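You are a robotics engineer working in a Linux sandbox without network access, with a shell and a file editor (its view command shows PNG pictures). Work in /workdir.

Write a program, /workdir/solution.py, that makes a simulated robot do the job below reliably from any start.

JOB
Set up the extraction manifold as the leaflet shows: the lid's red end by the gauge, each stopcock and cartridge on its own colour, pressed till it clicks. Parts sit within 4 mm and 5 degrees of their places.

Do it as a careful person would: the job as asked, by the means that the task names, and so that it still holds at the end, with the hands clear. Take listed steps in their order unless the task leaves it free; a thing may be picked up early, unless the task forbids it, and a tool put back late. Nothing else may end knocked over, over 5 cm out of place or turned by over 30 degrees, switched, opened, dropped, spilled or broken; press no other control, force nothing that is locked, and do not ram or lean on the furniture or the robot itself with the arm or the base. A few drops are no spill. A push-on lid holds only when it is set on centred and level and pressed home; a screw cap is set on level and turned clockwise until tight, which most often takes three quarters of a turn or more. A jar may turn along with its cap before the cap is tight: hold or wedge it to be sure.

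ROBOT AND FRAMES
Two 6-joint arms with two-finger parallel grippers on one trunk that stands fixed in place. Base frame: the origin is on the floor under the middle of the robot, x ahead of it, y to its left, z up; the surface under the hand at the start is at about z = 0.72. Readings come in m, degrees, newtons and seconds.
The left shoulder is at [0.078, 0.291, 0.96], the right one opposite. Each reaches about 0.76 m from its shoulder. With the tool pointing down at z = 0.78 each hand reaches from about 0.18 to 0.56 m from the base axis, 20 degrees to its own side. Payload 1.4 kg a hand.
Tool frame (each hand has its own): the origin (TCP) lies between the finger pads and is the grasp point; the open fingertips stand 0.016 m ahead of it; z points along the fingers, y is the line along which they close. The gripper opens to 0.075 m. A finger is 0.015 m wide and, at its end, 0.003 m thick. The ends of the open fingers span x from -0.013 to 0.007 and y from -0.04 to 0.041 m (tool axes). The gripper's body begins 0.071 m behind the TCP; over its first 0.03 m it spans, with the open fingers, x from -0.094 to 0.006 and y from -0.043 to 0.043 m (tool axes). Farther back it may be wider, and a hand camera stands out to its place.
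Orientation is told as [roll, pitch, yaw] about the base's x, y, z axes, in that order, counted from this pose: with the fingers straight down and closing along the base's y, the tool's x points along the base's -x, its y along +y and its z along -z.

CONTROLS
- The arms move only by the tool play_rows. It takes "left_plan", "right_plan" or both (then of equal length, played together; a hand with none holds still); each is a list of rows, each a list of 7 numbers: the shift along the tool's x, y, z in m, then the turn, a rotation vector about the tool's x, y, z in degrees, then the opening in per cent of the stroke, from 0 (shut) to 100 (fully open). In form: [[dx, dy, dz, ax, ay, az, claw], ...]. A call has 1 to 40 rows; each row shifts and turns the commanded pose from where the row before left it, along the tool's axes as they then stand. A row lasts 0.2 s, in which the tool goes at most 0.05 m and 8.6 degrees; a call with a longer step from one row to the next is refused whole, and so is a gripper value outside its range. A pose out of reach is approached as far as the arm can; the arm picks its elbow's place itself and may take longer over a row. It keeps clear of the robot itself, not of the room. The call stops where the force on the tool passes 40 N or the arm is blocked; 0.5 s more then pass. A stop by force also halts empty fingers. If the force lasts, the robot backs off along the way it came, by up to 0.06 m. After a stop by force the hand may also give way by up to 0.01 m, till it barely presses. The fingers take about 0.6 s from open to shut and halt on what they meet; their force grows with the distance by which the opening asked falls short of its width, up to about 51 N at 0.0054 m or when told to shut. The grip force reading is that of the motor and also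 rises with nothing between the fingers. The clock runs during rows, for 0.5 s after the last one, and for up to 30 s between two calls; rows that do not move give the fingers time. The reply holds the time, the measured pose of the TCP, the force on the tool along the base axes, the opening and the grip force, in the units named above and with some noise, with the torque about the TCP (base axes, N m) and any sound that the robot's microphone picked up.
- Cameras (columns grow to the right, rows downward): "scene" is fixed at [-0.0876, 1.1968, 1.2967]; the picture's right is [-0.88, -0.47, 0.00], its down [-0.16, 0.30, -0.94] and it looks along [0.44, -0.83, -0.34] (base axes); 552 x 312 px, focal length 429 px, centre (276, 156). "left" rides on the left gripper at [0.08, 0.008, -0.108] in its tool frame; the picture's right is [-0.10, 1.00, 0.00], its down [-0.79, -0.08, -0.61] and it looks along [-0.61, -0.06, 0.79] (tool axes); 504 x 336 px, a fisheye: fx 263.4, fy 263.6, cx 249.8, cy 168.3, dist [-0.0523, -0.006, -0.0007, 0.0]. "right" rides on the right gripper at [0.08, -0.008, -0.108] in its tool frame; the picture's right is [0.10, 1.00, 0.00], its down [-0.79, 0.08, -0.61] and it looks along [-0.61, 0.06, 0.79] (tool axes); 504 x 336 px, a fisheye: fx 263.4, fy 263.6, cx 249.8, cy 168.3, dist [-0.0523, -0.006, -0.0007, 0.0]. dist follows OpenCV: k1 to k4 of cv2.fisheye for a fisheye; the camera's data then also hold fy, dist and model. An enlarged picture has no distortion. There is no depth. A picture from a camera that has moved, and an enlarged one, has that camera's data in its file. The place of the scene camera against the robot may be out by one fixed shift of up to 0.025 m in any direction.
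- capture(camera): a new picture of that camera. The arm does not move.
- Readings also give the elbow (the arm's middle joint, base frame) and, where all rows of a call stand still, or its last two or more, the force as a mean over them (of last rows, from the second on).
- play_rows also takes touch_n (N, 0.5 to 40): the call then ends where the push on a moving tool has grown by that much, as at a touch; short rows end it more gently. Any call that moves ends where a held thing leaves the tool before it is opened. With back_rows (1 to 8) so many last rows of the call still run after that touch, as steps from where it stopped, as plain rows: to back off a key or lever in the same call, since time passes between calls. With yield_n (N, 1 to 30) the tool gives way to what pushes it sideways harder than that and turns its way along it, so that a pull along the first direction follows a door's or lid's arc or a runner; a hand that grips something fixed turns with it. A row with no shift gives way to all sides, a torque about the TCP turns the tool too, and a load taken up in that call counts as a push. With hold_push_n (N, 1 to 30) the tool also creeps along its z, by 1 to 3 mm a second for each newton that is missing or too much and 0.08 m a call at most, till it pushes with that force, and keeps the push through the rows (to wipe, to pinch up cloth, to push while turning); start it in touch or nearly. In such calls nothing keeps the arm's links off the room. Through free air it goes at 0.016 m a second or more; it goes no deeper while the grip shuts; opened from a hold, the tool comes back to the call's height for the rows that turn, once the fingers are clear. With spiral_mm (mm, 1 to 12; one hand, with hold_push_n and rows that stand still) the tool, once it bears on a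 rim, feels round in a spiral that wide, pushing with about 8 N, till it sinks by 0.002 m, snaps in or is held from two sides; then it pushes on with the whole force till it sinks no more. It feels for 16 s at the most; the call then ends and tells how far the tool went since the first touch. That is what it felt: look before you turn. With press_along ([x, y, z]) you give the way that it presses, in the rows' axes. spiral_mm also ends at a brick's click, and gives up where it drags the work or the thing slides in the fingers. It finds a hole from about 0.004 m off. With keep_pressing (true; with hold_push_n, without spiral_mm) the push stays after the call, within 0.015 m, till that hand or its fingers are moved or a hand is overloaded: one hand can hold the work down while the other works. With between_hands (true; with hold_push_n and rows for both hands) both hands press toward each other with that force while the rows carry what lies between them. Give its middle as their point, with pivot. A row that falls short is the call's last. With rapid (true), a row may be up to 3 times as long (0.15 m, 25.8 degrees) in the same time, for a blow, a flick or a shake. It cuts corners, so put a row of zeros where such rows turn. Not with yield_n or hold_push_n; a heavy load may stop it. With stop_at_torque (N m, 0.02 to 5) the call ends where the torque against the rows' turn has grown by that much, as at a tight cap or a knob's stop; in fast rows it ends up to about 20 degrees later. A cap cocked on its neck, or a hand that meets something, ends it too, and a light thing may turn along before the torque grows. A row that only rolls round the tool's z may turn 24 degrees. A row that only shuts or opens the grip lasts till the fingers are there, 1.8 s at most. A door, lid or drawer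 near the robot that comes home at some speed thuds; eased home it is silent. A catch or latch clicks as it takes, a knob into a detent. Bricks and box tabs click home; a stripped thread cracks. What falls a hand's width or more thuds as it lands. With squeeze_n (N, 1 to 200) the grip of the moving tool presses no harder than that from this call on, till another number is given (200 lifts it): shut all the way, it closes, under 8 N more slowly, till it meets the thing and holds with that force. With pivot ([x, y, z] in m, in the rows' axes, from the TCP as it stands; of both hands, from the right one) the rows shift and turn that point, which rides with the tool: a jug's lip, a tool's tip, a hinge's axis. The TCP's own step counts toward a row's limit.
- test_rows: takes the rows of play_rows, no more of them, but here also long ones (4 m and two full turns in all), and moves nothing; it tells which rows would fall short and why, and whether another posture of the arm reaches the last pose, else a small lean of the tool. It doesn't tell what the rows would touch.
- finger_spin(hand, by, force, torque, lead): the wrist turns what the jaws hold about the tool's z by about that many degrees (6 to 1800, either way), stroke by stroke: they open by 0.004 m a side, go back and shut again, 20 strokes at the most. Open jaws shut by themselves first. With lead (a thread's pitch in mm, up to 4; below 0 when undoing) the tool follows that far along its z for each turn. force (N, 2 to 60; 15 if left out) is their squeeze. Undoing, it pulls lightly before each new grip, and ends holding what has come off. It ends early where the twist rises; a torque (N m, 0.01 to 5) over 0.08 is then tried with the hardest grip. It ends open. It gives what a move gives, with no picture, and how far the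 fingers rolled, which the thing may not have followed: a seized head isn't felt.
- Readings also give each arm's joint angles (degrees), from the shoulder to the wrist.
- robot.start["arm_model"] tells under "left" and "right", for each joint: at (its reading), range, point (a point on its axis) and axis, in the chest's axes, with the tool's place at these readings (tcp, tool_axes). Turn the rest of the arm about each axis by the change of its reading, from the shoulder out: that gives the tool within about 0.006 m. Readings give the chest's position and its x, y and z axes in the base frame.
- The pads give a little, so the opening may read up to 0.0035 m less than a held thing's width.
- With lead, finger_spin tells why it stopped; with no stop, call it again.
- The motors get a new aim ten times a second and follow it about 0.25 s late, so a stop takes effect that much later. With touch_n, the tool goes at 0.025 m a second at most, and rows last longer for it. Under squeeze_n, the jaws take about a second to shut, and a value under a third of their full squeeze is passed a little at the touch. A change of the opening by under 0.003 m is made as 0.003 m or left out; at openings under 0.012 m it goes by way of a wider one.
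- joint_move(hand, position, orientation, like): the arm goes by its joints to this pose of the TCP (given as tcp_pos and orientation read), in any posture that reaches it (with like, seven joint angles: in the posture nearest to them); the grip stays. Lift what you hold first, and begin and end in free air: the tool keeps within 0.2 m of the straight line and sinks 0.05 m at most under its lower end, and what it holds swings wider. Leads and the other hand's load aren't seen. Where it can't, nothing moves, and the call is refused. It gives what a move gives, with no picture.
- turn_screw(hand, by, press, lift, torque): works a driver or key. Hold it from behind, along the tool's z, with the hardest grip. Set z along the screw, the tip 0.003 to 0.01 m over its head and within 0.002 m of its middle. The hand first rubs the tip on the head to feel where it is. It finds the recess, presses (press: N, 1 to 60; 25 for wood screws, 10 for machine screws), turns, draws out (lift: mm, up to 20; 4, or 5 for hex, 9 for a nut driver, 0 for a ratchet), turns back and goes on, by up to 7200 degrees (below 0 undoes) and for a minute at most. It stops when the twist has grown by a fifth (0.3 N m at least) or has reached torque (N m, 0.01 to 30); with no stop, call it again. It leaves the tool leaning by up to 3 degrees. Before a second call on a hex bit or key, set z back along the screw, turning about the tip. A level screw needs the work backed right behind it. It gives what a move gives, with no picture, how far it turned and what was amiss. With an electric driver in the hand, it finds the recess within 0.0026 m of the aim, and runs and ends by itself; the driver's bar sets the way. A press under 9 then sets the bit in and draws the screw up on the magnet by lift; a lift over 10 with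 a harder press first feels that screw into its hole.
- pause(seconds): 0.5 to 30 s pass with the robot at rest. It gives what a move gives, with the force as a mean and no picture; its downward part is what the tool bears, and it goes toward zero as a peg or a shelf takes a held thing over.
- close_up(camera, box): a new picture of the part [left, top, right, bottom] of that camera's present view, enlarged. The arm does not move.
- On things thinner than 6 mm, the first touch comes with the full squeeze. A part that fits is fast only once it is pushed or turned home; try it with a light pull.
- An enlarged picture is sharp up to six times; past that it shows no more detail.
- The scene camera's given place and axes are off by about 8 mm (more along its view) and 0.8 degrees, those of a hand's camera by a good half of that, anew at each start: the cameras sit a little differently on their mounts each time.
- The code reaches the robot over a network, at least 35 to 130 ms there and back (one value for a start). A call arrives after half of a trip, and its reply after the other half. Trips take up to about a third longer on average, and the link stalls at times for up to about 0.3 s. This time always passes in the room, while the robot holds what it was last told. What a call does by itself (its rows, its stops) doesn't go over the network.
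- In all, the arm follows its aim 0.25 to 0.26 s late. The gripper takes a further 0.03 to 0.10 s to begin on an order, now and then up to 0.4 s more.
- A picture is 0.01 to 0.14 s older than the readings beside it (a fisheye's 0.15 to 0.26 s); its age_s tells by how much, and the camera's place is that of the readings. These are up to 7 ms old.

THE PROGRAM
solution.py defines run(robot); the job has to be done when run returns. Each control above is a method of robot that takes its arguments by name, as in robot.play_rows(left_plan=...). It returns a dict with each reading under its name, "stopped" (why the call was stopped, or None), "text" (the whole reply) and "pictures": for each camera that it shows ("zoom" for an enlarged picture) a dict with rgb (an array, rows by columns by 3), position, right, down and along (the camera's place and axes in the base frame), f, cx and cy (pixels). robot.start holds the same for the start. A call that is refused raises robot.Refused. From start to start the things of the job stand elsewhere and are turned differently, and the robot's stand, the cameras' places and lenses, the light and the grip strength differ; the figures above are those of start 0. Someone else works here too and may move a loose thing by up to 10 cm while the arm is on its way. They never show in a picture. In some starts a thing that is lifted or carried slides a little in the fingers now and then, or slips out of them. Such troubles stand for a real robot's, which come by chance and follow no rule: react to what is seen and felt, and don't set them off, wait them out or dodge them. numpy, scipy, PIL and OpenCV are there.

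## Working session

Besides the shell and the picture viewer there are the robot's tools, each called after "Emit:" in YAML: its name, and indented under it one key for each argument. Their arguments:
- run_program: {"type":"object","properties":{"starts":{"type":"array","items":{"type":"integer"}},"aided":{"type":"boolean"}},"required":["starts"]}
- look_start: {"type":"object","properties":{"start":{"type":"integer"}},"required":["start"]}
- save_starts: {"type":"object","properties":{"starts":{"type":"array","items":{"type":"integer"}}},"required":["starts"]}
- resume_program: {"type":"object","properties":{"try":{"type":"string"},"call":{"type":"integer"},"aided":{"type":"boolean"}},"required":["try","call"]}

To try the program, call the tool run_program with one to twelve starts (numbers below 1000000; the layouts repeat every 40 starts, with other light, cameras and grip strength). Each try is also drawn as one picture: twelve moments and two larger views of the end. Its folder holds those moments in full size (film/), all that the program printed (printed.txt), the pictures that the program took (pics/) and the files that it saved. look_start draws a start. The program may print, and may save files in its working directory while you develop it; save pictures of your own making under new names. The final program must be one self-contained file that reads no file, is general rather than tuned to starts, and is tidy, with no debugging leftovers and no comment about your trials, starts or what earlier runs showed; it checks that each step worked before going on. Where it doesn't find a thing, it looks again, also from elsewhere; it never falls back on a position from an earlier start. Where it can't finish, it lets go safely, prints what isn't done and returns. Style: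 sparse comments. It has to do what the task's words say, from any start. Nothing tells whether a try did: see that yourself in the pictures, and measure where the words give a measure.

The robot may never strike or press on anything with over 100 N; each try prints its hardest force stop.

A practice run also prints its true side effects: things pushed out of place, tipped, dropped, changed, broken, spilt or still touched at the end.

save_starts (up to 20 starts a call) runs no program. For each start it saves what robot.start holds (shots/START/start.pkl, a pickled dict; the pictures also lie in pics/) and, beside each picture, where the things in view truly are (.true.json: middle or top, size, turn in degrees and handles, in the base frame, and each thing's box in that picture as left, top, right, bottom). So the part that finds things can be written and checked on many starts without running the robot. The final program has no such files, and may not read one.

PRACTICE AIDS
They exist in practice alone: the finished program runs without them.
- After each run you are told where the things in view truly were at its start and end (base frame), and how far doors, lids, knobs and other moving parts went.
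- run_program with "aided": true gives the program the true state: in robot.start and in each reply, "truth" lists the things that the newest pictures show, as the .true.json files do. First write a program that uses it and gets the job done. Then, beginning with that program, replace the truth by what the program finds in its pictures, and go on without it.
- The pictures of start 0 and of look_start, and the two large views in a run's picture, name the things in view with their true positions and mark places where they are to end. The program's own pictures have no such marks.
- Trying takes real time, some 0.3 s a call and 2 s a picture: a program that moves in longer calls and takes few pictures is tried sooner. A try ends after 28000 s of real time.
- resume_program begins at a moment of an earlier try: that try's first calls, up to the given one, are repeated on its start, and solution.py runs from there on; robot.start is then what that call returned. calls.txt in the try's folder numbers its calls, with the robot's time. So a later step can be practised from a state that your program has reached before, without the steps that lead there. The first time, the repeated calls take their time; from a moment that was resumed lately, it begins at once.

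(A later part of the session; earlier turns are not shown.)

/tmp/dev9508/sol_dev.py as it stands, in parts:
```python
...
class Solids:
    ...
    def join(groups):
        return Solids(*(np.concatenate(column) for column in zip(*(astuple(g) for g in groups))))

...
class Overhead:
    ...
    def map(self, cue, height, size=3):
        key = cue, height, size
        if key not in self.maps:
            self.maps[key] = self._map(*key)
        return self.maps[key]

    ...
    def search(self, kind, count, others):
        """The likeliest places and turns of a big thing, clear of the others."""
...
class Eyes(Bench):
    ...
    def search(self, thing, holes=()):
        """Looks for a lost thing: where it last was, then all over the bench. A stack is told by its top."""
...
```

Emit:
run_program:
  starts: [0,5,6,7,8,9,12,13,14,15,17,19]
  aided: true

```text
start 0: the program ran to its end; ended at 568 s after 363 calls; force stops 0; side effects: none; picture: runs/020_start0/film.png
truly, at the start (base frame, m): vacuum tank middle [0.518, 0.132, 0.779], turned 0.0 degrees; vial carrier middle [0.533, 0.354, 0.753], turned -98.0 degrees; collection vial middle [0.32, 0.447, 0.773], turned -79.0 degrees; collection vial middle [0.328, 0.408, 0.773], turned -79.0 degrees; collection vial middle [0.335, 0.369, 0.773], turned -79.0 degrees; collection vial middle [0.343, 0.329, 0.773], turned -79.0 degrees; collection vial middle [0.351, 0.29, 0.773], turned -79.0 degrees; collection vial middle [0.358, 0.251, 0.773], turned -79.0 degrees; manifold lid middle [0.638, -0.128, 0.736], turned 140.0 degrees; red stopcock middle [0.407, -0.112, 0.728], turned -39.0 degrees; orange stopcock middle [0.329, 0.094, 0.728], turned -88.0 degrees; yellow stopcock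 middle [0.386, -0.321, 0.728], turned 159.0 degrees; green stopcock middle [0.365, -0.105, 0.749], turned -90.0 degrees; blue stopcock middle [0.302, -0.007, 0.728], turned 24.0 degrees; purple stopcock middle [0.413, -0.228, 0.728], turned -49.0 degrees; red cartridge middle [0.468, -0.028, 0.763], turned -89.0 degrees
truly, at the end (base frame, m): vacuum tank middle [0.518, 0.132, 0.779], turned 1.0 degrees; vial carrier middle [0.53, 0.144, 0.762], turned -179.0 degrees; collection vial middle [0.32, 0.447, 0.773], turned -79.0 degrees; collection vial middle [0.328, 0.408, 0.773], turned -79.0 degrees; collection vial middle [0.335, 0.369, 0.773], turned -79.0 degrees; collection vial middle [0.343, 0.329, 0.773], turned -79.0 degrees; collection vial middle [0.351, 0.29, 0.773], turned -79.0 degrees; collection vial middle [0.358, 0.251, 0.773], turned -79.0 degrees; manifold lid middle [0.529, 0.142, 0.846], turned 0.0 degrees; red stopcock middle [0.407, -0.112, 0.728], turned -39.0 degrees; orange stopcock middle [0.329, 0.094, 0.728], turned -88.0 degrees; yellow stopcock middle [0.386, -0.321, 0.728], turned 159.0 degrees; green stopcock middle [0.365, -0.105, 0.749], turned -90.0 degrees; blue stopcock middle [0.302, -0.007, 0.728], turned 24.0 degrees; purple stopcock middle [0.413, -0.228, 0.728], turned -49.0 degrees; red cartridge middle [0.468, -0.028, 0.763], turned -89.0 degrees
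DONE 568

start 5: the program ran to its end; ended at 444 s after 282 calls; force stops 0; side effects: none; picture: runs/020_start5/film.png
truly, at the start (base frame, m): vacuum tank middle [0.471, 0.17, 0.779], turned -10.0 degrees; vial carrier middle [0.605, 0.505, 0.753], turned -78.0 degrees; collection vial middle [0.48, 0.49, 0.773], turned -108.0 degrees; collection vial middle [0.468, 0.452, 0.773], turned -108.0 degrees; collection vial middle [0.455, 0.414, 0.773], turned -108.0 degrees; collection vial middle [0.443, 0.376, 0.773], turned -108.0 degrees; collection vial middle [0.43, 0.338, 0.773], turned -108.0 degrees; collection vial middle [0.418, 0.3, 0.773], turned -108.0 degrees; manifold lid middle [0.62, -0.194, 0.736], turned -71.0 degrees; red stopcock middle [0.326, -0.148, 0.726], turned -16.0 degrees; orange stopcock middle [0.335, 0.048, 0.728], turned 91.0 degrees; yellow stopcock middle [0.459, -0.316, 0.728], turned 2.0 degrees; green stopcock middle [0.365, -0.105, 0.749], turned -90.0 degrees; blue stopcock middle [0.295, -0.03, 0.728], turned -149.0 degrees; purple stopcock middle [0.261, -0.192, 0.726], turned 108.0 degrees; red cartridge middle [0.418, -0.087, 0.729], turned -93.0 degrees
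truly, at the end (base frame, m): vacuum tank middle [0.471, 0.17, 0.779], turned -10.0 degrees; vial carrier middle [0.484, 0.179, 0.762], turned 171.0 degrees; collection vial middle [0.48, 0.49, 0.773], turned -108.0 degrees; collection vial middle [0.468, 0.452, 0.773], turned -108.0 degrees; collection vial middle [0.455, 0.414, 0.773], turned -108.0 degrees; collection vial middle [0.443, 0.376, 0.773], turned -108.0 degrees; collection vial middle [0.43, 0.338, 0.773], turned -108.0 degrees; collection vial middle [0.418, 0.3, 0.773], turned -108.0 degrees; manifold lid middle [0.481, 0.178, 0.846], turned -10.0 degrees; red stopcock middle [0.326, -0.148, 0.726], turned -16.0 degrees; orange stopcock middle [0.335, 0.048, 0.728], turned 91.0 degrees; yellow stopcock middle [0.459, -0.316, 0.728], turned 2.0 degrees; green stopcock middle [0.365, -0.105, 0.749], turned -90.0 degrees; blue stopcock middle [0.295, -0.03, 0.728], turned -149.0 degrees; purple stopcock middle [0.261, -0.192, 0.726], turned 108.0 degrees; red cartridge middle [0.418, -0.087, 0.729], turned -93.0 degrees
DONE 444

start 6: the program ran to its end; ended at 622 s after 399 calls; force stops 0; side effects: spe lid is still touched; picture: runs/020_start6/film.png
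truly, at the start (base frame, m): vacuum tank middle [0.562, 0.094, 0.779], turned 91.0 degrees; vial carrier middle [0.586, 0.396, 0.753], turned 97.0 degrees; collection vial middle [0.395, 0.442, 0.773], turned -78.0 degrees; collection vial middle [0.404, 0.403, 0.773], turned -78.0 degrees; collection vial middle [0.412, 0.364, 0.773], turned -78.0 degrees; collection vial middle [0.421, 0.325, 0.773], turned -78.0 degrees; collection vial middle [0.429, 0.286, 0.773], turned -78.0 degrees; collection vial middle [0.437, 0.246, 0.773], turned -78.0 degrees; manifold lid middle [0.659, -0.206, 0.736], turned -99.0 degrees; red stopcock middle [0.356, -0.187, 0.728], turned -43.0 degrees; orange stopcock middle [0.367, 0.038, 0.726], turned -68.0 degrees; yellow stopcock middle [0.356, -0.311, 0.728], turned 110.0 degrees; green stopcock middle [0.415, -0.155, 0.749], turned -90.0 degrees; blue stopcock middle [0.415, -0.115, 0.749], turned -90.0 degrees; purple stopcock middle [0.405, -0.303, 0.726], turned 86.0 degrees; red cartridge middle [0.52, -0.12, 0.763], turned -87.0 degrees
truly, at the end (base frame, m): vacuum tank middle [0.562, 0.094, 0.779], turned 91.0 degrees; vial carrier middle [0.552, 0.102, 0.763], turned 90.0 degrees; collection vial middle [0.395, 0.442, 0.773], turned -78.0 degrees; collection vial middle [0.404, 0.403, 0.773], turned -78.0 degrees; collection vial middle [0.412, 0.364, 0.773], turned -78.0 degrees; collection vial middle [0.421, 0.325, 0.773], turned -78.0 degrees; collection vial middle [0.429, 0.286, 0.773], turned -78.0 degrees; collection vial middle [0.437, 0.246, 0.773], turned -78.0 degrees; manifold lid middle [0.549, 0.105, 0.846], turned 91.0 degrees; red stopcock middle [0.356, -0.187, 0.728], turned -43.0 degrees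; orange stopcock middle [0.367, 0.038, 0.726], turned -68.0 degrees; yellow stopcock middle [0.356, -0.311, 0.728], turned 110.0 degrees; green stopcock middle [0.415, -0.155, 0.749], turned -90.0 degrees; blue stopcock middle [0.415, -0.115, 0.749], turned -90.0 degrees; purple stopcock middle [0.405, -0.303, 0.726], turned 86.0 degrees; red cartridge middle [0.52, -0.12, 0.763], turned -87.0 degrees
EXC TimeoutError('limit') after [620] urged 3.262 3.507 1.5

start 7: the program ran to its end; ended at 585 s after 395 calls; force stops 0; side effects: none; picture: runs/020_start7/film.png
truly, at the start (base frame, m): vacuum tank middle [0.448, 0.201, 0.779], turned 1.0 degrees; vial carrier middle [0.564, 0.427, 0.753], turned -96.0 degrees; collection vial middle [0.426, 0.541, 0.773], turned -92.0 degrees; collection vial middle [0.424, 0.501, 0.773], turned -92.0 degrees; collection vial middle [0.423, 0.462, 0.773], turned -92.0 degrees; collection vial middle [0.421, 0.422, 0.773], turned -92.0 degrees; collection vial middle [0.419, 0.382, 0.773], turned -92.0 degrees; collection vial middle [0.417, 0.342, 0.773], turned -92.0 degrees; manifold lid middle [0.652, -0.129, 0.736], turned -155.0 degrees; red stopcock middle [0.294, -0.15, 0.728], turned -27.0 degrees; orange stopcock middle [0.403, 0.041, 0.726], turned -46.0 degrees; yellow stopcock middle [0.336, -0.248, 0.726], turned -126.0 degrees; green stopcock middle [0.365, -0.105, 0.749], turned -90.0 degrees; blue stopcock middle [0.505, 0.046, 0.728], turned 44.0 degrees; purple stopcock middle [0.365, -0.185, 0.749], turned -90.0 degrees; red cartridge middle [0.48, -0.052, 0.763], turned -90.0 degrees
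truly, at the end (base frame, m): vacuum tank middle [0.448, 0.202, 0.779], turned 1.0 degrees; vial carrier middle [0.458, 0.215, 0.762], turned -179.0 degrees; collection vial middle [0.426, 0.541, 0.773], turned -92.0 degrees; collection vial middle [0.424, 0.501, 0.773], turned -92.0 degrees; collection vial middle [0.423, 0.462, 0.773], turned -92.0 degrees; collection vial middle [0.421, 0.422, 0.773], turned -92.0 degrees; collection vial middle [0.419, 0.382, 0.773], turned -92.0 degrees; collection vial middle [0.417, 0.342, 0.773], turned -92.0 degrees; manifold lid middle [0.459, 0.214, 0.846], turned 1.0 degrees; red stopcock middle [0.294, -0.15, 0.728], turned -27.0 degrees; orange stopcock middle [0.403, 0.041, 0.726], turned -46.0 degrees; yellow stopcock middle [0.336, -0.248, 0.726], turned -126.0 degrees; green stopcock middle [0.365, -0.105, 0.749], turned -90.0 degrees; blue stopcock middle [0.505, 0.046, 0.728], turned 44.0 degrees; purple stopcock middle [0.365, -0.185, 0.749], turned -90.0 degrees; red cartridge middle [0.48, -0.052, 0.763], turned -90.0 degrees
DONE 585

start 8: the program ran to its end; ended at 547 s after 357 calls; force stops 0; side effects: none; picture: runs/020_start8/film.png
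truly, at the start (base frame, m): vacuum tank middle [0.597, -0.048, 0.779], turned 94.0 degrees; vial carrier middle [0.56, 0.324, 0.753], turned 16.0 degrees; collection vial middle [0.376, 0.308, 0.773], turned -89.0 degrees; collection vial middle [0.377, 0.268, 0.773], turned -89.0 degrees; collection vial middle [0.378, 0.228, 0.773], turned -89.0 degrees; collection vial middle [0.378, 0.188, 0.773], turned -89.0 degrees; collection vial middle [0.379, 0.148, 0.773], turned -89.0 degrees; collection vial middle [0.379, 0.108, 0.773], turned -89.0 degrees; manifold lid middle [0.7, -0.388, 0.736], turned -85.0 degrees; red stopcock middle [0.368, -0.349, 0.728], turned -34.0 degrees; orange stopcock middle [0.383, -0.158, 0.728], turned -61.0 degrees; yellow stopcock middle [0.415, -0.425, 0.749], turned -90.0 degrees; green stopcock middle [0.372, -0.309, 0.728], turned -48.0 degrees; blue stopcock middle [0.345, -0.263, 0.728], turned 74.0 degrees; purple stopcock middle [0.363, -0.47, 0.726], turned 35.0 degrees; red cartridge middle [0.516, -0.273, 0.763], turned -96.0 degrees
truly, at the end (base frame, m): vacuum tank middle [0.597, -0.048, 0.779], turned 94.0 degrees; vial carrier middle [0.586, -0.04, 0.762], turned -86.0 degrees; collection vial middle [0.376, 0.308, 0.773], turned -89.0 degrees; collection vial middle [0.377, 0.268, 0.773], turned -89.0 degrees; collection vial middle [0.378, 0.228, 0.773], turned -89.0 degrees; collection vial middle [0.378, 0.188, 0.773], turned -89.0 degrees; collection vial middle [0.379, 0.148, 0.773], turned -89.0 degrees; collection vial middle [0.379, 0.108, 0.773], turned -89.0 degrees; manifold lid middle [0.586, -0.038, 0.846], turned 94.0 degrees; red stopcock middle [0.368, -0.349, 0.728], turned -34.0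 degrees; orange stopcock middle [0.383, -0.158, 0.728], turned -61.0 degrees; yellow stopcock middle [0.415, -0.425, 0.749], turned -90.0 degrees; green stopcock middle [0.372, -0.309, 0.728], turned -48.0 degrees; blue stopcock middle [0.345, -0.263, 0.728], turned 74.0 degrees; purple stopcock middle [0.363, -0.47, 0.726], turned 35.0 degrees; red cartridge middle [0.516, -0.273, 0.763], turned -96.0 degrees
DONE 547

start 9: the program ran to its end; ended at 444 s after 278 calls; force stops 0; side effects: none; picture: runs/020_start9/film.png
truly, at the start (base frame, m): vacuum tank middle [0.507, -0.055, 0.779], turned -90.0 degrees; vial carrier middle [0.556, 0.214, 0.753], turned -81.0 degrees; collection vial middle [0.312, 0.306, 0.773], turned -93.0 degrees; collection vial middle [0.309, 0.266, 0.773], turned -93.0 degrees; collection vial middle [0.307, 0.226, 0.773], turned -93.0 degrees; collection vial middle [0.305, 0.186, 0.773], turned -93.0 degrees; collection vial middle [0.303, 0.146, 0.773], turned -93.0 degrees; collection vial middle [0.3, 0.106, 0.773], turned -93.0 degrees; manifold lid middle [0.683, -0.378, 0.736], turned 90.0 degrees; red stopcock middle [0.335, -0.328, 0.726], turned -3.0 degrees; orange stopcock middle [0.346, -0.071, 0.726], turned 66.0 degrees; yellow stopcock middle [0.393, -0.516, 0.728], turned -86.0 degrees; green stopcock middle [0.403, -0.308, 0.726], turned 151.0 degrees; blue stopcock middle [0.408, -0.159, 0.726], turned 48.0 degrees; purple stopcock middle [0.365, -0.385, 0.749], turned -90.0 degrees; red cartridge middle [0.517, -0.307, 0.729], turned -15.0 degrees
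truly, at the end (base frame, m): vacuum tank middle [0.507, -0.055, 0.779], turned -90.0 degrees; vial carrier middle [0.519, -0.067, 0.762], turned -90.0 degrees; collection vial middle [0.312, 0.306, 0.773], turned -93.0 degrees; collection vial middle [0.309, 0.266, 0.773], turned -93.0 degrees; collection vial middle [0.307, 0.226, 0.773], turned -93.0 degrees; collection vial middle [0.305, 0.186, 0.773], turned -93.0 degrees; collection vial middle [0.303, 0.146, 0.773], turned -93.0 degrees; collection vial middle [0.3, 0.106, 0.773], turned -93.0 degrees; manifold lid middle [0.519, -0.064, 0.846], turned -90.0 degrees; red stopcock middle [0.335, -0.328, 0.726], turned -3.0 degrees; orange stopcock middle [0.346, -0.071, 0.726], turned 66.0 degrees; yellow stopcock middle [0.393, -0.516, 0.728], turned -86.0 degrees; green stopcock middle [0.403, -0.308, 0.726], turned 151.0 degrees; blue stopcock middle [0.408, -0.159, 0.726], turned 48.0 degrees; purple stopcock middle [0.365, -0.385, 0.749], turned -90.0 degrees; red cartridge middle [0.517, -0.307, 0.729], turned -15.0 degrees
DONE 444

start 12: the program ran to its end; ended at 623 s after 404 calls; force stops 0; side effects: spe lid is still touched; picture: runs/020_start12/film.png
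truly, at the start (base frame, m): vacuum tank middle [0.493, 0.111, 0.779], turned -91.0 degrees; vial carrier middle [0.485, 0.432, 0.753], turned 128.0 degrees; collection vial middle [0.342, 0.399, 0.773], turned -97.0 degrees; collection vial middle [0.337, 0.36, 0.773], turned -97.0 degrees; collection vial middle [0.331, 0.32, 0.773], turned -97.0 degrees; collection vial middle [0.326, 0.28, 0.773], turned -97.0 degrees; collection vial middle [0.321, 0.241, 0.773], turned -97.0 degrees; collection vial middle [0.316, 0.201, 0.773], turned -97.0 degrees; manifold lid middle [0.584, -0.218, 0.736], turned -119.0 degrees; red stopcock middle [0.245, -0.256, 0.728], turned 21.0 degrees; orange stopcock middle [0.278, -0.033, 0.728], turned -56.0 degrees; yellow stopcock middle [0.348, -0.316, 0.726], turned -158.0 degrees; green stopcock middle [0.307, -0.192, 0.749], turned -88.0 degrees; blue stopcock middle [0.343, -0.037, 0.726], turned 41.0 degrees; purple stopcock middle [0.311, -0.272, 0.749], turned -88.0 degrees; red cartridge middle [0.365, -0.199, 0.728], turned -173.0 degrees
truly, at the end (base frame, m): vacuum tank middle [0.493, 0.111, 0.779], turned -91.0 degrees; vial carrier middle [0.504, 0.101, 0.762], turned 88.0 degrees; collection vial middle [0.342, 0.399, 0.773], turned -97.0 degrees; collection vial middle [0.337, 0.36, 0.773], turned -97.0 degrees; collection vial middle [0.331, 0.32, 0.773], turned -97.0 degrees; collection vial middle [0.326, 0.28, 0.773], turned -97.0 degrees; collection vial middle [0.321, 0.241, 0.773], turned -97.0 degrees; collection vial middle [0.316, 0.201, 0.773], turned -97.0 degrees; manifold lid middle [0.49, 0.093, 0.872], turned -91.0 degrees; red stopcock middle [0.245, -0.256, 0.728], turned 21.0 degrees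; orange stopcock middle [0.278, -0.033, 0.728], turned -56.0 degrees; green stopcock middle [0.307, -0.192, 0.749], turned -88.0 degrees; blue stopcock middle [0.343, -0.037, 0.726], turned 41.0 degrees; red cartridge middle [0.365, -0.199, 0.728], turned -173.0 degrees; orange cartridge middle [0.367, -0.262, 0.729], turned 167.0 degrees; yellow cartridge middle [0.44, -0.119, 0.729], turned -64.0 degrees
EXC TimeoutError('limit') after [615] travel right 33 [ 52.07  24.06 127.68 -27.56  75.64  99.84]

start 13: the program ran to its end; ended at 570 s after 373 calls; force stops 0; side effects: none; picture: runs/020_start13/film.png
truly, at the start (base frame, m): vacuum tank middle [0.594, 0.034, 0.779], turned -110.0 degrees; vial carrier middle [0.51, 0.358, 0.753], turned -109.0 degrees; collection vial middle [0.366, 0.353, 0.773], turned -88.0 degrees; collection vial middle [0.367, 0.313, 0.773], turned -88.0 degrees; collection vial middle [0.369, 0.273, 0.773], turned -88.0 degrees; collection vial middle [0.37, 0.233, 0.773], turned -88.0 degrees; collection vial middle [0.372, 0.193, 0.773], turned -88.0 degrees; collection vial middle [0.374, 0.153, 0.773], turned -88.0 degrees; manifold lid middle [0.665, -0.308, 0.736], turned -99.0 degrees; red stopcock middle [0.351, -0.232, 0.726], turned -109.0 degrees; orange stopcock middle [0.443, -0.017, 0.728], turned -31.0 degrees; yellow stopcock middle [0.402, -0.404, 0.728], turned -108.0 degrees; green stopcock middle [0.366, -0.13, 0.728], turned 179.0 degrees; blue stopcock middle [0.415, -0.165, 0.749], turned -90.0 degrees; purple stopcock middle [0.341, -0.366, 0.728], turned 27.0 degrees; red cartridge middle [0.513, -0.185, 0.763], turned -90.0 degrees
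truly, at the end (base frame, m): vacuum tank middle [0.594, 0.034, 0.779], turned -110.0 degrees; vial carrier middle [0.602, 0.023, 0.762], turned -110.0 degrees; collection vial middle [0.366, 0.353, 0.773], turned -88.0 degrees; collection vial middle [0.367, 0.313, 0.773], turned -88.0 degrees; collection vial middle [0.369, 0.273, 0.773], turned -88.0 degrees; collection vial middle [0.37, 0.233, 0.773], turned -88.0 degrees; collection vial middle [0.372, 0.193, 0.773], turned -88.0 degrees; collection vial middle [0.374, 0.153, 0.773], turned -88.0 degrees; manifold lid middle [0.601, 0.02, 0.846], turned -110.0 degrees; red stopcock middle [0.351, -0.232, 0.726], turned -109.0 degrees; orange stopcock middle [0.443, -0.017, 0.728], turned -31.0 degrees; yellow stopcock middle [0.402, -0.404, 0.728], turned -108.0 degrees; green stopcock middle [0.366, -0.13, 0.728], turned 179.0 degrees; blue stopcock middle [0.415, -0.165, 0.749], turned -90.0 degrees; purple stopcock middle [0.341, -0.366, 0.728], turned 27.0 degrees; red cartridge middle [0.513, -0.185, 0.763], turned -90.0 degrees
DONE 570

start 14: the program ran to its end; ended at 621 s after 408 calls; force stops 0; side effects: none; picture: runs/020_start14/film.png
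truly, at the start (base frame, m): vacuum tank middle [0.592, 0.119, 0.779], turned -91.0 degrees; vial carrier middle [0.526, 0.398, 0.753], turned -96.0 degrees; collection vial middle [0.379, 0.348, 0.773], turned -76.0 degrees; collection vial middle [0.389, 0.309, 0.773], turned -76.0 degrees; collection vial middle [0.398, 0.27, 0.773], turned -76.0 degrees; collection vial middle [0.408, 0.232, 0.773], turned -76.0 degrees; collection vial middle [0.418, 0.193, 0.773], turned -76.0 degrees; collection vial middle [0.428, 0.154, 0.773], turned -76.0 degrees; manifold lid middle [0.742, -0.217, 0.736], turned -114.0 degrees; red stopcock middle [0.37, -0.22, 0.728], turned 16.0 degrees; orange stopcock middle [0.37, 0.089, 0.728], turned 154.0 degrees; yellow stopcock middle [0.444, -0.346, 0.728], turned -86.0 degrees; green stopcock middle [0.367, -0.058, 0.728], turned -157.0 degrees; blue stopcock middle [0.345, 0.017, 0.728], turned 141.0 degrees; purple stopcock middle [0.455, -0.198, 0.726], turned 12.0 degrees; red cartridge middle [0.549, -0.201, 0.763], turned -75.0 degrees
truly, at the end (base frame, m): vacuum tank middle [0.592, 0.119, 0.779], turned -91.0 degrees; vial carrier middle [0.603, 0.109, 0.762], turned -91.0 degrees; collection vial middle [0.379, 0.348, 0.773], turned -76.0 degrees; collection vial middle [0.389, 0.309, 0.773], turned -76.0 degrees; collection vial middle [0.398, 0.27, 0.773], turned -76.0 degrees; collection vial middle [0.408, 0.232, 0.773], turned -76.0 degrees; collection vial middle [0.418, 0.193, 0.773], turned -76.0 degrees; collection vial middle [0.428, 0.154, 0.773], turned -76.0 degrees; manifold lid middle [0.601, 0.11, 0.846], turned 89.0 degrees; red stopcock middle [0.37, -0.22, 0.728], turned 16.0 degrees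; orange stopcock middle [0.37, 0.089, 0.728], turned 154.0 degrees; yellow stopcock middle [0.444, -0.346, 0.728], turned -86.0 degrees; green stopcock middle [0.367, -0.058, 0.728], turned -157.0 degrees; blue stopcock middle [0.345, 0.017, 0.728], turned 141.0 degrees; purple stopcock middle [0.455, -0.198, 0.726], turned 12.0 degrees; red cartridge middle [0.549, -0.201, 0.763], turned -75.0 degrees
EXC TimeoutError('limit') after [619] LID before [ 0.14 -4.13  1.22] [ 1.44  0.09 -0.12] TRUE [ 8.84  9.16 67.  ] z0.846 yaw 180.0 t

start 15: the program ran to its end; ended at 496 s after 316 calls; force stops 0; side effects: none; picture: runs/020_start15/film.png
truly, at the start (base frame, m): vacuum tank middle [0.473, 0.19, 0.779], turned 166.0 degrees; vial carrier middle [0.582, 0.467, 0.753], turned -81.0 degrees; collection vial middle [0.426, 0.566, 0.773], turned -77.0 degrees; collection vial middle [0.435, 0.527, 0.773], turned -77.0 degrees; collection vial middle [0.444, 0.488, 0.773], turned -77.0 degrees; collection vial middle [0.453, 0.449, 0.773], turned -77.0 degrees; collection vial middle [0.462, 0.41, 0.773], turned -77.0 degrees; collection vial middle [0.471, 0.371, 0.773], turned -77.0 degrees; manifold lid middle [0.652, -0.12, 0.736], turned -97.0 degrees; red stopcock middle [0.302, -0.174, 0.728], turned 131.0 degrees; orange stopcock middle [0.325, 0.042, 0.728], turned -129.0 degrees; yellow stopcock middle [0.488, -0.254, 0.728], turned -76.0 degrees; green stopcock middle [0.365, -0.105, 0.749], turned -90.0 degrees; blue stopcock middle [0.406, 0.06, 0.728], turned 113.0 degrees; purple stopcock middle [0.313, -0.288, 0.728], turned -74.0 degrees; red cartridge middle [0.549, -0.017, 0.763], turned -118.0 degrees
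truly, at the end (base frame, m): vacuum tank middle [0.473, 0.19, 0.779], turned 166.0 degrees; vial carrier middle [0.462, 0.18, 0.762], turned 166.0 degrees; collection vial middle [0.426, 0.566, 0.773], turned -77.0 degrees; collection vial middle [0.435, 0.527, 0.773], turned -77.0 degrees; collection vial middle [0.444, 0.488, 0.773], turned -77.0 degrees; collection vial middle [0.453, 0.449, 0.773], turned -77.0 degrees; collection vial middle [0.462, 0.41, 0.773], turned -77.0 degrees; collection vial middle [0.471, 0.371, 0.773], turned -77.0 degrees; manifold lid middle [0.462, 0.183, 0.846], turned 166.0 degrees; red stopcock middle [0.302, -0.174, 0.728], turned 131.0 degrees; orange stopcock middle [0.325, 0.042, 0.728], turned -129.0 degrees; yellow stopcock middle [0.488, -0.254, 0.728], turned -76.0 degrees; green stopcock middle [0.365, -0.105, 0.749], turned -90.0 degrees; blue stopcock middle [0.406, 0.06, 0.728], turned 113.0 degrees; purple stopcock middle [0.313, -0.288, 0.728], turned -74.0 degrees; red cartridge middle [0.549, -0.017, 0.763], turned -118.0 degrees
DONE 496

start 17: the program ran to its end; ended at 510 s after 338 calls; force stops 0; side effects: none; picture: runs/020_start17/film.png
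truly, at the start (base frame, m): vacuum tank middle [0.533, 0.082, 0.779], turned -82.0 degrees; vial carrier middle [0.505, 0.376, 0.753], turned -112.0 degrees; collection vial middle [0.259, 0.389, 0.773], turned -62.0 degrees; collection vial middle [0.278, 0.353, 0.773], turned -62.0 degrees; collection vial middle [0.297, 0.318, 0.773], turned -62.0 degrees; collection vial middle [0.316, 0.283, 0.773], turned -62.0 degrees; collection vial middle [0.335, 0.248, 0.773], turned -62.0 degrees; collection vial middle [0.354, 0.212, 0.773], turned -62.0 degrees; manifold lid middle [0.586, -0.228, 0.736], turned -89.0 degrees; red stopcock middle [0.25, -0.197, 0.726], turned -87.0 degrees; orange stopcock middle [0.276, -0.016, 0.728], turned -173.0 degrees; yellow stopcock middle [0.257, -0.307, 0.728], turned -115.0 degrees; green stopcock middle [0.261, -0.137, 0.728], turned -120.0 degrees; blue stopcock middle [0.315, -0.115, 0.749], turned -90.0 degrees; purple stopcock middle [0.257, -0.25, 0.726], turned 49.0 degrees; red cartridge middle [0.448, -0.154, 0.729], turned -97.0 degrees
truly, at the end (base frame, m): vacuum tank middle [0.531, 0.083, 0.779], turned -82.0 degrees; vial carrier middle [0.542, 0.073, 0.762], turned 99.0 degrees; collection vial middle [0.259, 0.389, 0.773], turned -62.0 degrees; collection vial middle [0.278, 0.353, 0.773], turned -62.0 degrees; collection vial middle [0.297, 0.318, 0.773], turned -62.0 degrees; collection vial middle [0.316, 0.283, 0.773], turned -62.0 degrees; collection vial middle [0.335, 0.248, 0.773], turned -62.0 degrees; collection vial middle [0.354, 0.212, 0.773], turned -62.0 degrees; manifold lid middle [0.542, 0.076, 0.846], turned -82.0 degrees; red stopcock middle [0.25, -0.197, 0.726], turned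 -87.0 degrees; orange stopcock middle [0.276, -0.016, 0.728], turned -173.0 degrees; yellow stopcock middle [0.257, -0.307, 0.728], turned -115.0 degrees; green stopcock middle [0.261, -0.137, 0.728], turned -120.0 degrees; blue stopcock middle [0.315, -0.115, 0.749], turned -90.0 degrees; purple stopcock middle [0.257, -0.25, 0.726], turned 49.0 degrees; orange cartridge middle [0.411, -0.322, 0.729], turned 179.0 degrees
DONE 510

start 19: the program ran to its end; ended at 614 s after 401 calls; force stops 0; side effects: none; picture: runs/020_start19/film.png
truly, at the start (base frame, m): vacuum tank middle [0.56, 0.138, 0.779], turned 76.0 degrees; vial carrier middle [0.541, 0.433, 0.753], turned 87.0 degrees; collection vial middle [0.394, 0.379, 0.773], turned -103.0 degrees; collection vial middle [0.385, 0.34, 0.773], turned -103.0 degrees; collection vial middle [0.377, 0.301, 0.773], turned -103.0 degrees; collection vial middle [0.368, 0.262, 0.773], turned -103.0 degrees; collection vial middle [0.359, 0.223, 0.773], turned -103.0 degrees; collection vial middle [0.35, 0.184, 0.773], turned -103.0 degrees; manifold lid middle [0.586, -0.192, 0.736], turned -86.0 degrees; red stopcock middle [0.313, -0.198, 0.728], turned -164.0 degrees; orange stopcock middle [0.39, 0.111, 0.728], turned 150.0 degrees; yellow stopcock middle [0.411, -0.354, 0.728], turned 133.0 degrees; green stopcock middle [0.36, -0.077, 0.726], turned 6.0 degrees; blue stopcock middle [0.295, 0.012, 0.728], turned -161.0 degrees; purple stopcock middle [0.396, -0.139, 0.749], turned -84.0 degrees; red cartridge middle [0.481, -0.124, 0.763], turned -88.0 degrees
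truly, at the end (base frame, m): vacuum tank middle [0.56, 0.138, 0.779], turned 76.0 degrees; vial carrier middle [0.553, 0.151, 0.762], turned 76.0 degrees; collection vial middle [0.394, 0.379, 0.773], turned -103.0 degrees; collection vial middle [0.385, 0.34, 0.773], turned -103.0 degrees; collection vial middle [0.377, 0.301, 0.773], turned -103.0 degrees; collection vial middle [0.368, 0.262, 0.773], turned -103.0 degrees; collection vial middle [0.359, 0.223, 0.773], turned -103.0 degrees; collection vial middle [0.35, 0.184, 0.773], turned -103.0 degrees; manifold lid middle [0.552, 0.149, 0.846], turned 76.0 degrees; red stopcock middle [0.313, -0.198, 0.728], turned -164.0 degrees; orange stopcock middle [0.39, 0.111, 0.728], turned 150.0 degrees; yellow stopcock middle [0.411, -0.354, 0.728], turned 133.0 degrees; green stopcock middle [0.36, -0.077, 0.726], turned 6.0 degrees; blue stopcock middle [0.295, 0.012, 0.728], turned -161.0 degrees; purple stopcock middle [0.396, -0.139, 0.749], turned -84.0 degrees; red cartridge middle [0.481, -0.124, 0.763], turned -88.0 degrees
DONE 614
```

```bash
cd /workdir; cat > t92.py <<'E'
import re,sys
run=sys.argv[1]
for s in map(int,sys.argv[2:]):
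    o=[]; 
    for l in open(f'runs/{run}_start{s}/log.txt'):
        t=l.split()[0]
        if 'OFFSET' in l or '== lid' in l and not o: o.append('\n   ')
        if ' push ' in l and 'tool z' in l:
            m=re.search(r'push (\w)\w+ \[(.*?)\]',l); w=[round(float(x)) for x in m.group(2).split()]; cur=m.group(1)+('+x' if w[0]>0 else '-x' if w[0]<0 else '+y' if w[1]>0 else '-y')
        if 'urged' in l: f=float(l.split()[2])
        if 'LID' in l:
            z=re.search(r' z(0\.\d+) .*tilt (\S+)',l); z=f"{round(float(z.group(1))*1000)-846}/{z.group(2)}" if z else '?'
            if 'before' in l: b=z
            else: o.append(f" [{b} {cur} {'went' if 'True' in l else 'stop'}{f:.0f} {z}]")
        if 'TROUBLE' in l: o.append(' !'+l.split('TROUBLE')[1][:30].strip())
        if 'CHECKPOINT lid' in l: o.append(' OK'+t)
    print(s,''.join(o))
E
python3 t92.py 020 0 5 6 7 8 9 12 13 14 15 17 19
```

```text
0 
    [0/0 l-x stop6 0/0] [0/0 l-y stop6 0/0] OK[249]
    [4/2 l-x went1 0/0] [0/0 l-x stop6 0/0] [0/0 l-y stop6 0/0] OK[368]
    [4/2 l-x went0 0/0] [0/0 l-x stop6 0/0] [0/0 l+y went6 0/0] [0/0 l-y stop6 0/0] [0/0 l+x stop6 0/0] OK[558]
5 
    [0/0 l+x stop6 0/0] [0/0 l-y stop6 0/0] OK[258]
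    [0/0 l-x went3 0/0] [0/0 l-x stop6 0/0] [0/0 l-y stop6 0/0] [0/0 l-x stop6 0/0] OK[431]
6 
    [4/5 r+x stop6 4/5] [4/5 l+y went1 0/0] [0/0 l-y stop6 0/0] [0/0 l-x went5 0/0] [0/0 r+x stop5 0/0] [0/0 l+y stop5 0/0] OK[373]
    [4/2 r+x stop6 0/0] [0/0 l+y went6 0/0] [0/0 l-y stop5 0/0] [0/0 l-x went5 0/0] [0/0 r+x stop6 0/0]
7 
    [0/0 l+x stop5 0/0] [0/0 l+y stop5 0/0] OK[244]
    [4/5 l-x stop5 4/5] [4/5 l+y stop5 0/0] OK[330]
    [8/0 l-x went2 5/5] [5/5 l+x stop6 5/5] [5/5 l-y went3 0/0] [0/0 l-y stop5 0/0] [0/0 l-x went6 0/0] [0/0 l+x stop5 0/0] [0/0 l+y stop5 0/0] OK[574]
8 
    [4/5 r+x stop5 4/5] [4/5 r+y went6 0/0] [0/0 r-y went0 0/0] [0/0 r+y went4 0/0] [0/0 r-y stop5 0/0] [0/0 r+x stop6 0/0] OK[368]
    [0/0 l-x stop6 0/0] [0/0 r+y went4 0/0] [0/0 r-y stop6 0/0] [0/0 r+x stop6 0/0] OK[536]
9 
    [0/0 r-x stop5 0/0] [0/0 r+y stop5 0/0] OK[232]
    [8/0 l+x stop6 5/6] [5/6 r-y went1 0/0] [0/0 r+y went0 0/0] [0/0 r+y went0 0/0] [0/0 r+y stop6 0/0] [0/0 r-x stop5 0/0] OK[433]
12 
    [8/0 l+x stop6 5/5] [5/5 l-y went0 0/0] [0/0 l-y went6 0/0] [0/0 l-y went4 0/0] [0/0 l+y stop5 0/0] [0/0 r-x stop5 0/0] OK[328]
    [8/0 r-x stop6 6/6] !the tank is not where it was !the tank is not where it was !the tank is not where it was
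13 
    !the lid left the fingers [0.4 [4/2 l+x went5 0/0] [0/0 l+x stop6 0/0] [0/0 r-y went5 0/0] [0/0 l+y stop6 0/0] [0/0 r-x stop6 0/0] OK[392]
    [0/0 r-x stop6 0/0] [0/0 r-y went5 0/0] [0/0 l+y stop6 0/0] [0/0 l+x stop6 0/0] OK[560]
14 
    [5/5 r+x stop6 5/5] [5/5 l+y went6 0/0] [0/0 l-y stop5 0/0] [0/0 r+x stop6 0/0] OK[409]
    [5/5 r+x stop6 5/5] [5/5 l+y went5 0/0]
15 
    [0/0 l+x went4 0/0] [0/0 l+x went1 0/0] [0/0 l-x went3 0/0] [0/0 l+x stop6 0/0] [0/0 l+y stop6 0/0] OK[320]
    [0/0 l+x went2 0/0] [0/0 l+x went3 0/0] [0/0 l-x stop5 0/0] [0/0 l-y stop5 0/0] OK[488]
17 
    [0/0 r-x stop6 0/0] [0/0 l+y stop6 0/0] OK[230]
    [5/5 r-x stop6 5/5] [5/5 l-y went3 0/0] [0/0 l+y stop5 0/0] [0/0 r-x stop6 0/0] OK[390]
    [5/6 r-x stop6 5/6] [5/6 l-y stop5 0/0] OK[500]
19 
    [0/0 l+x went5 0/0] [0/0 l+x stop6 0/0] [0/0 l+y went4 0/0] [0/0 l-y stop5 0/0] [0/0 l-x went6 0/0] [0/0 l+x stop6 0/0] [0/0 l+y went2 0/0] !the lid did not drop in [0.55 [8/0 l-x went3 5/5] [5/5 l-x stop5 5/5] [5/5 l+y went2 0/0] [0/0 l-y stop6 0/0] [0/0 l-x stop6 0/0] OK[604]
```

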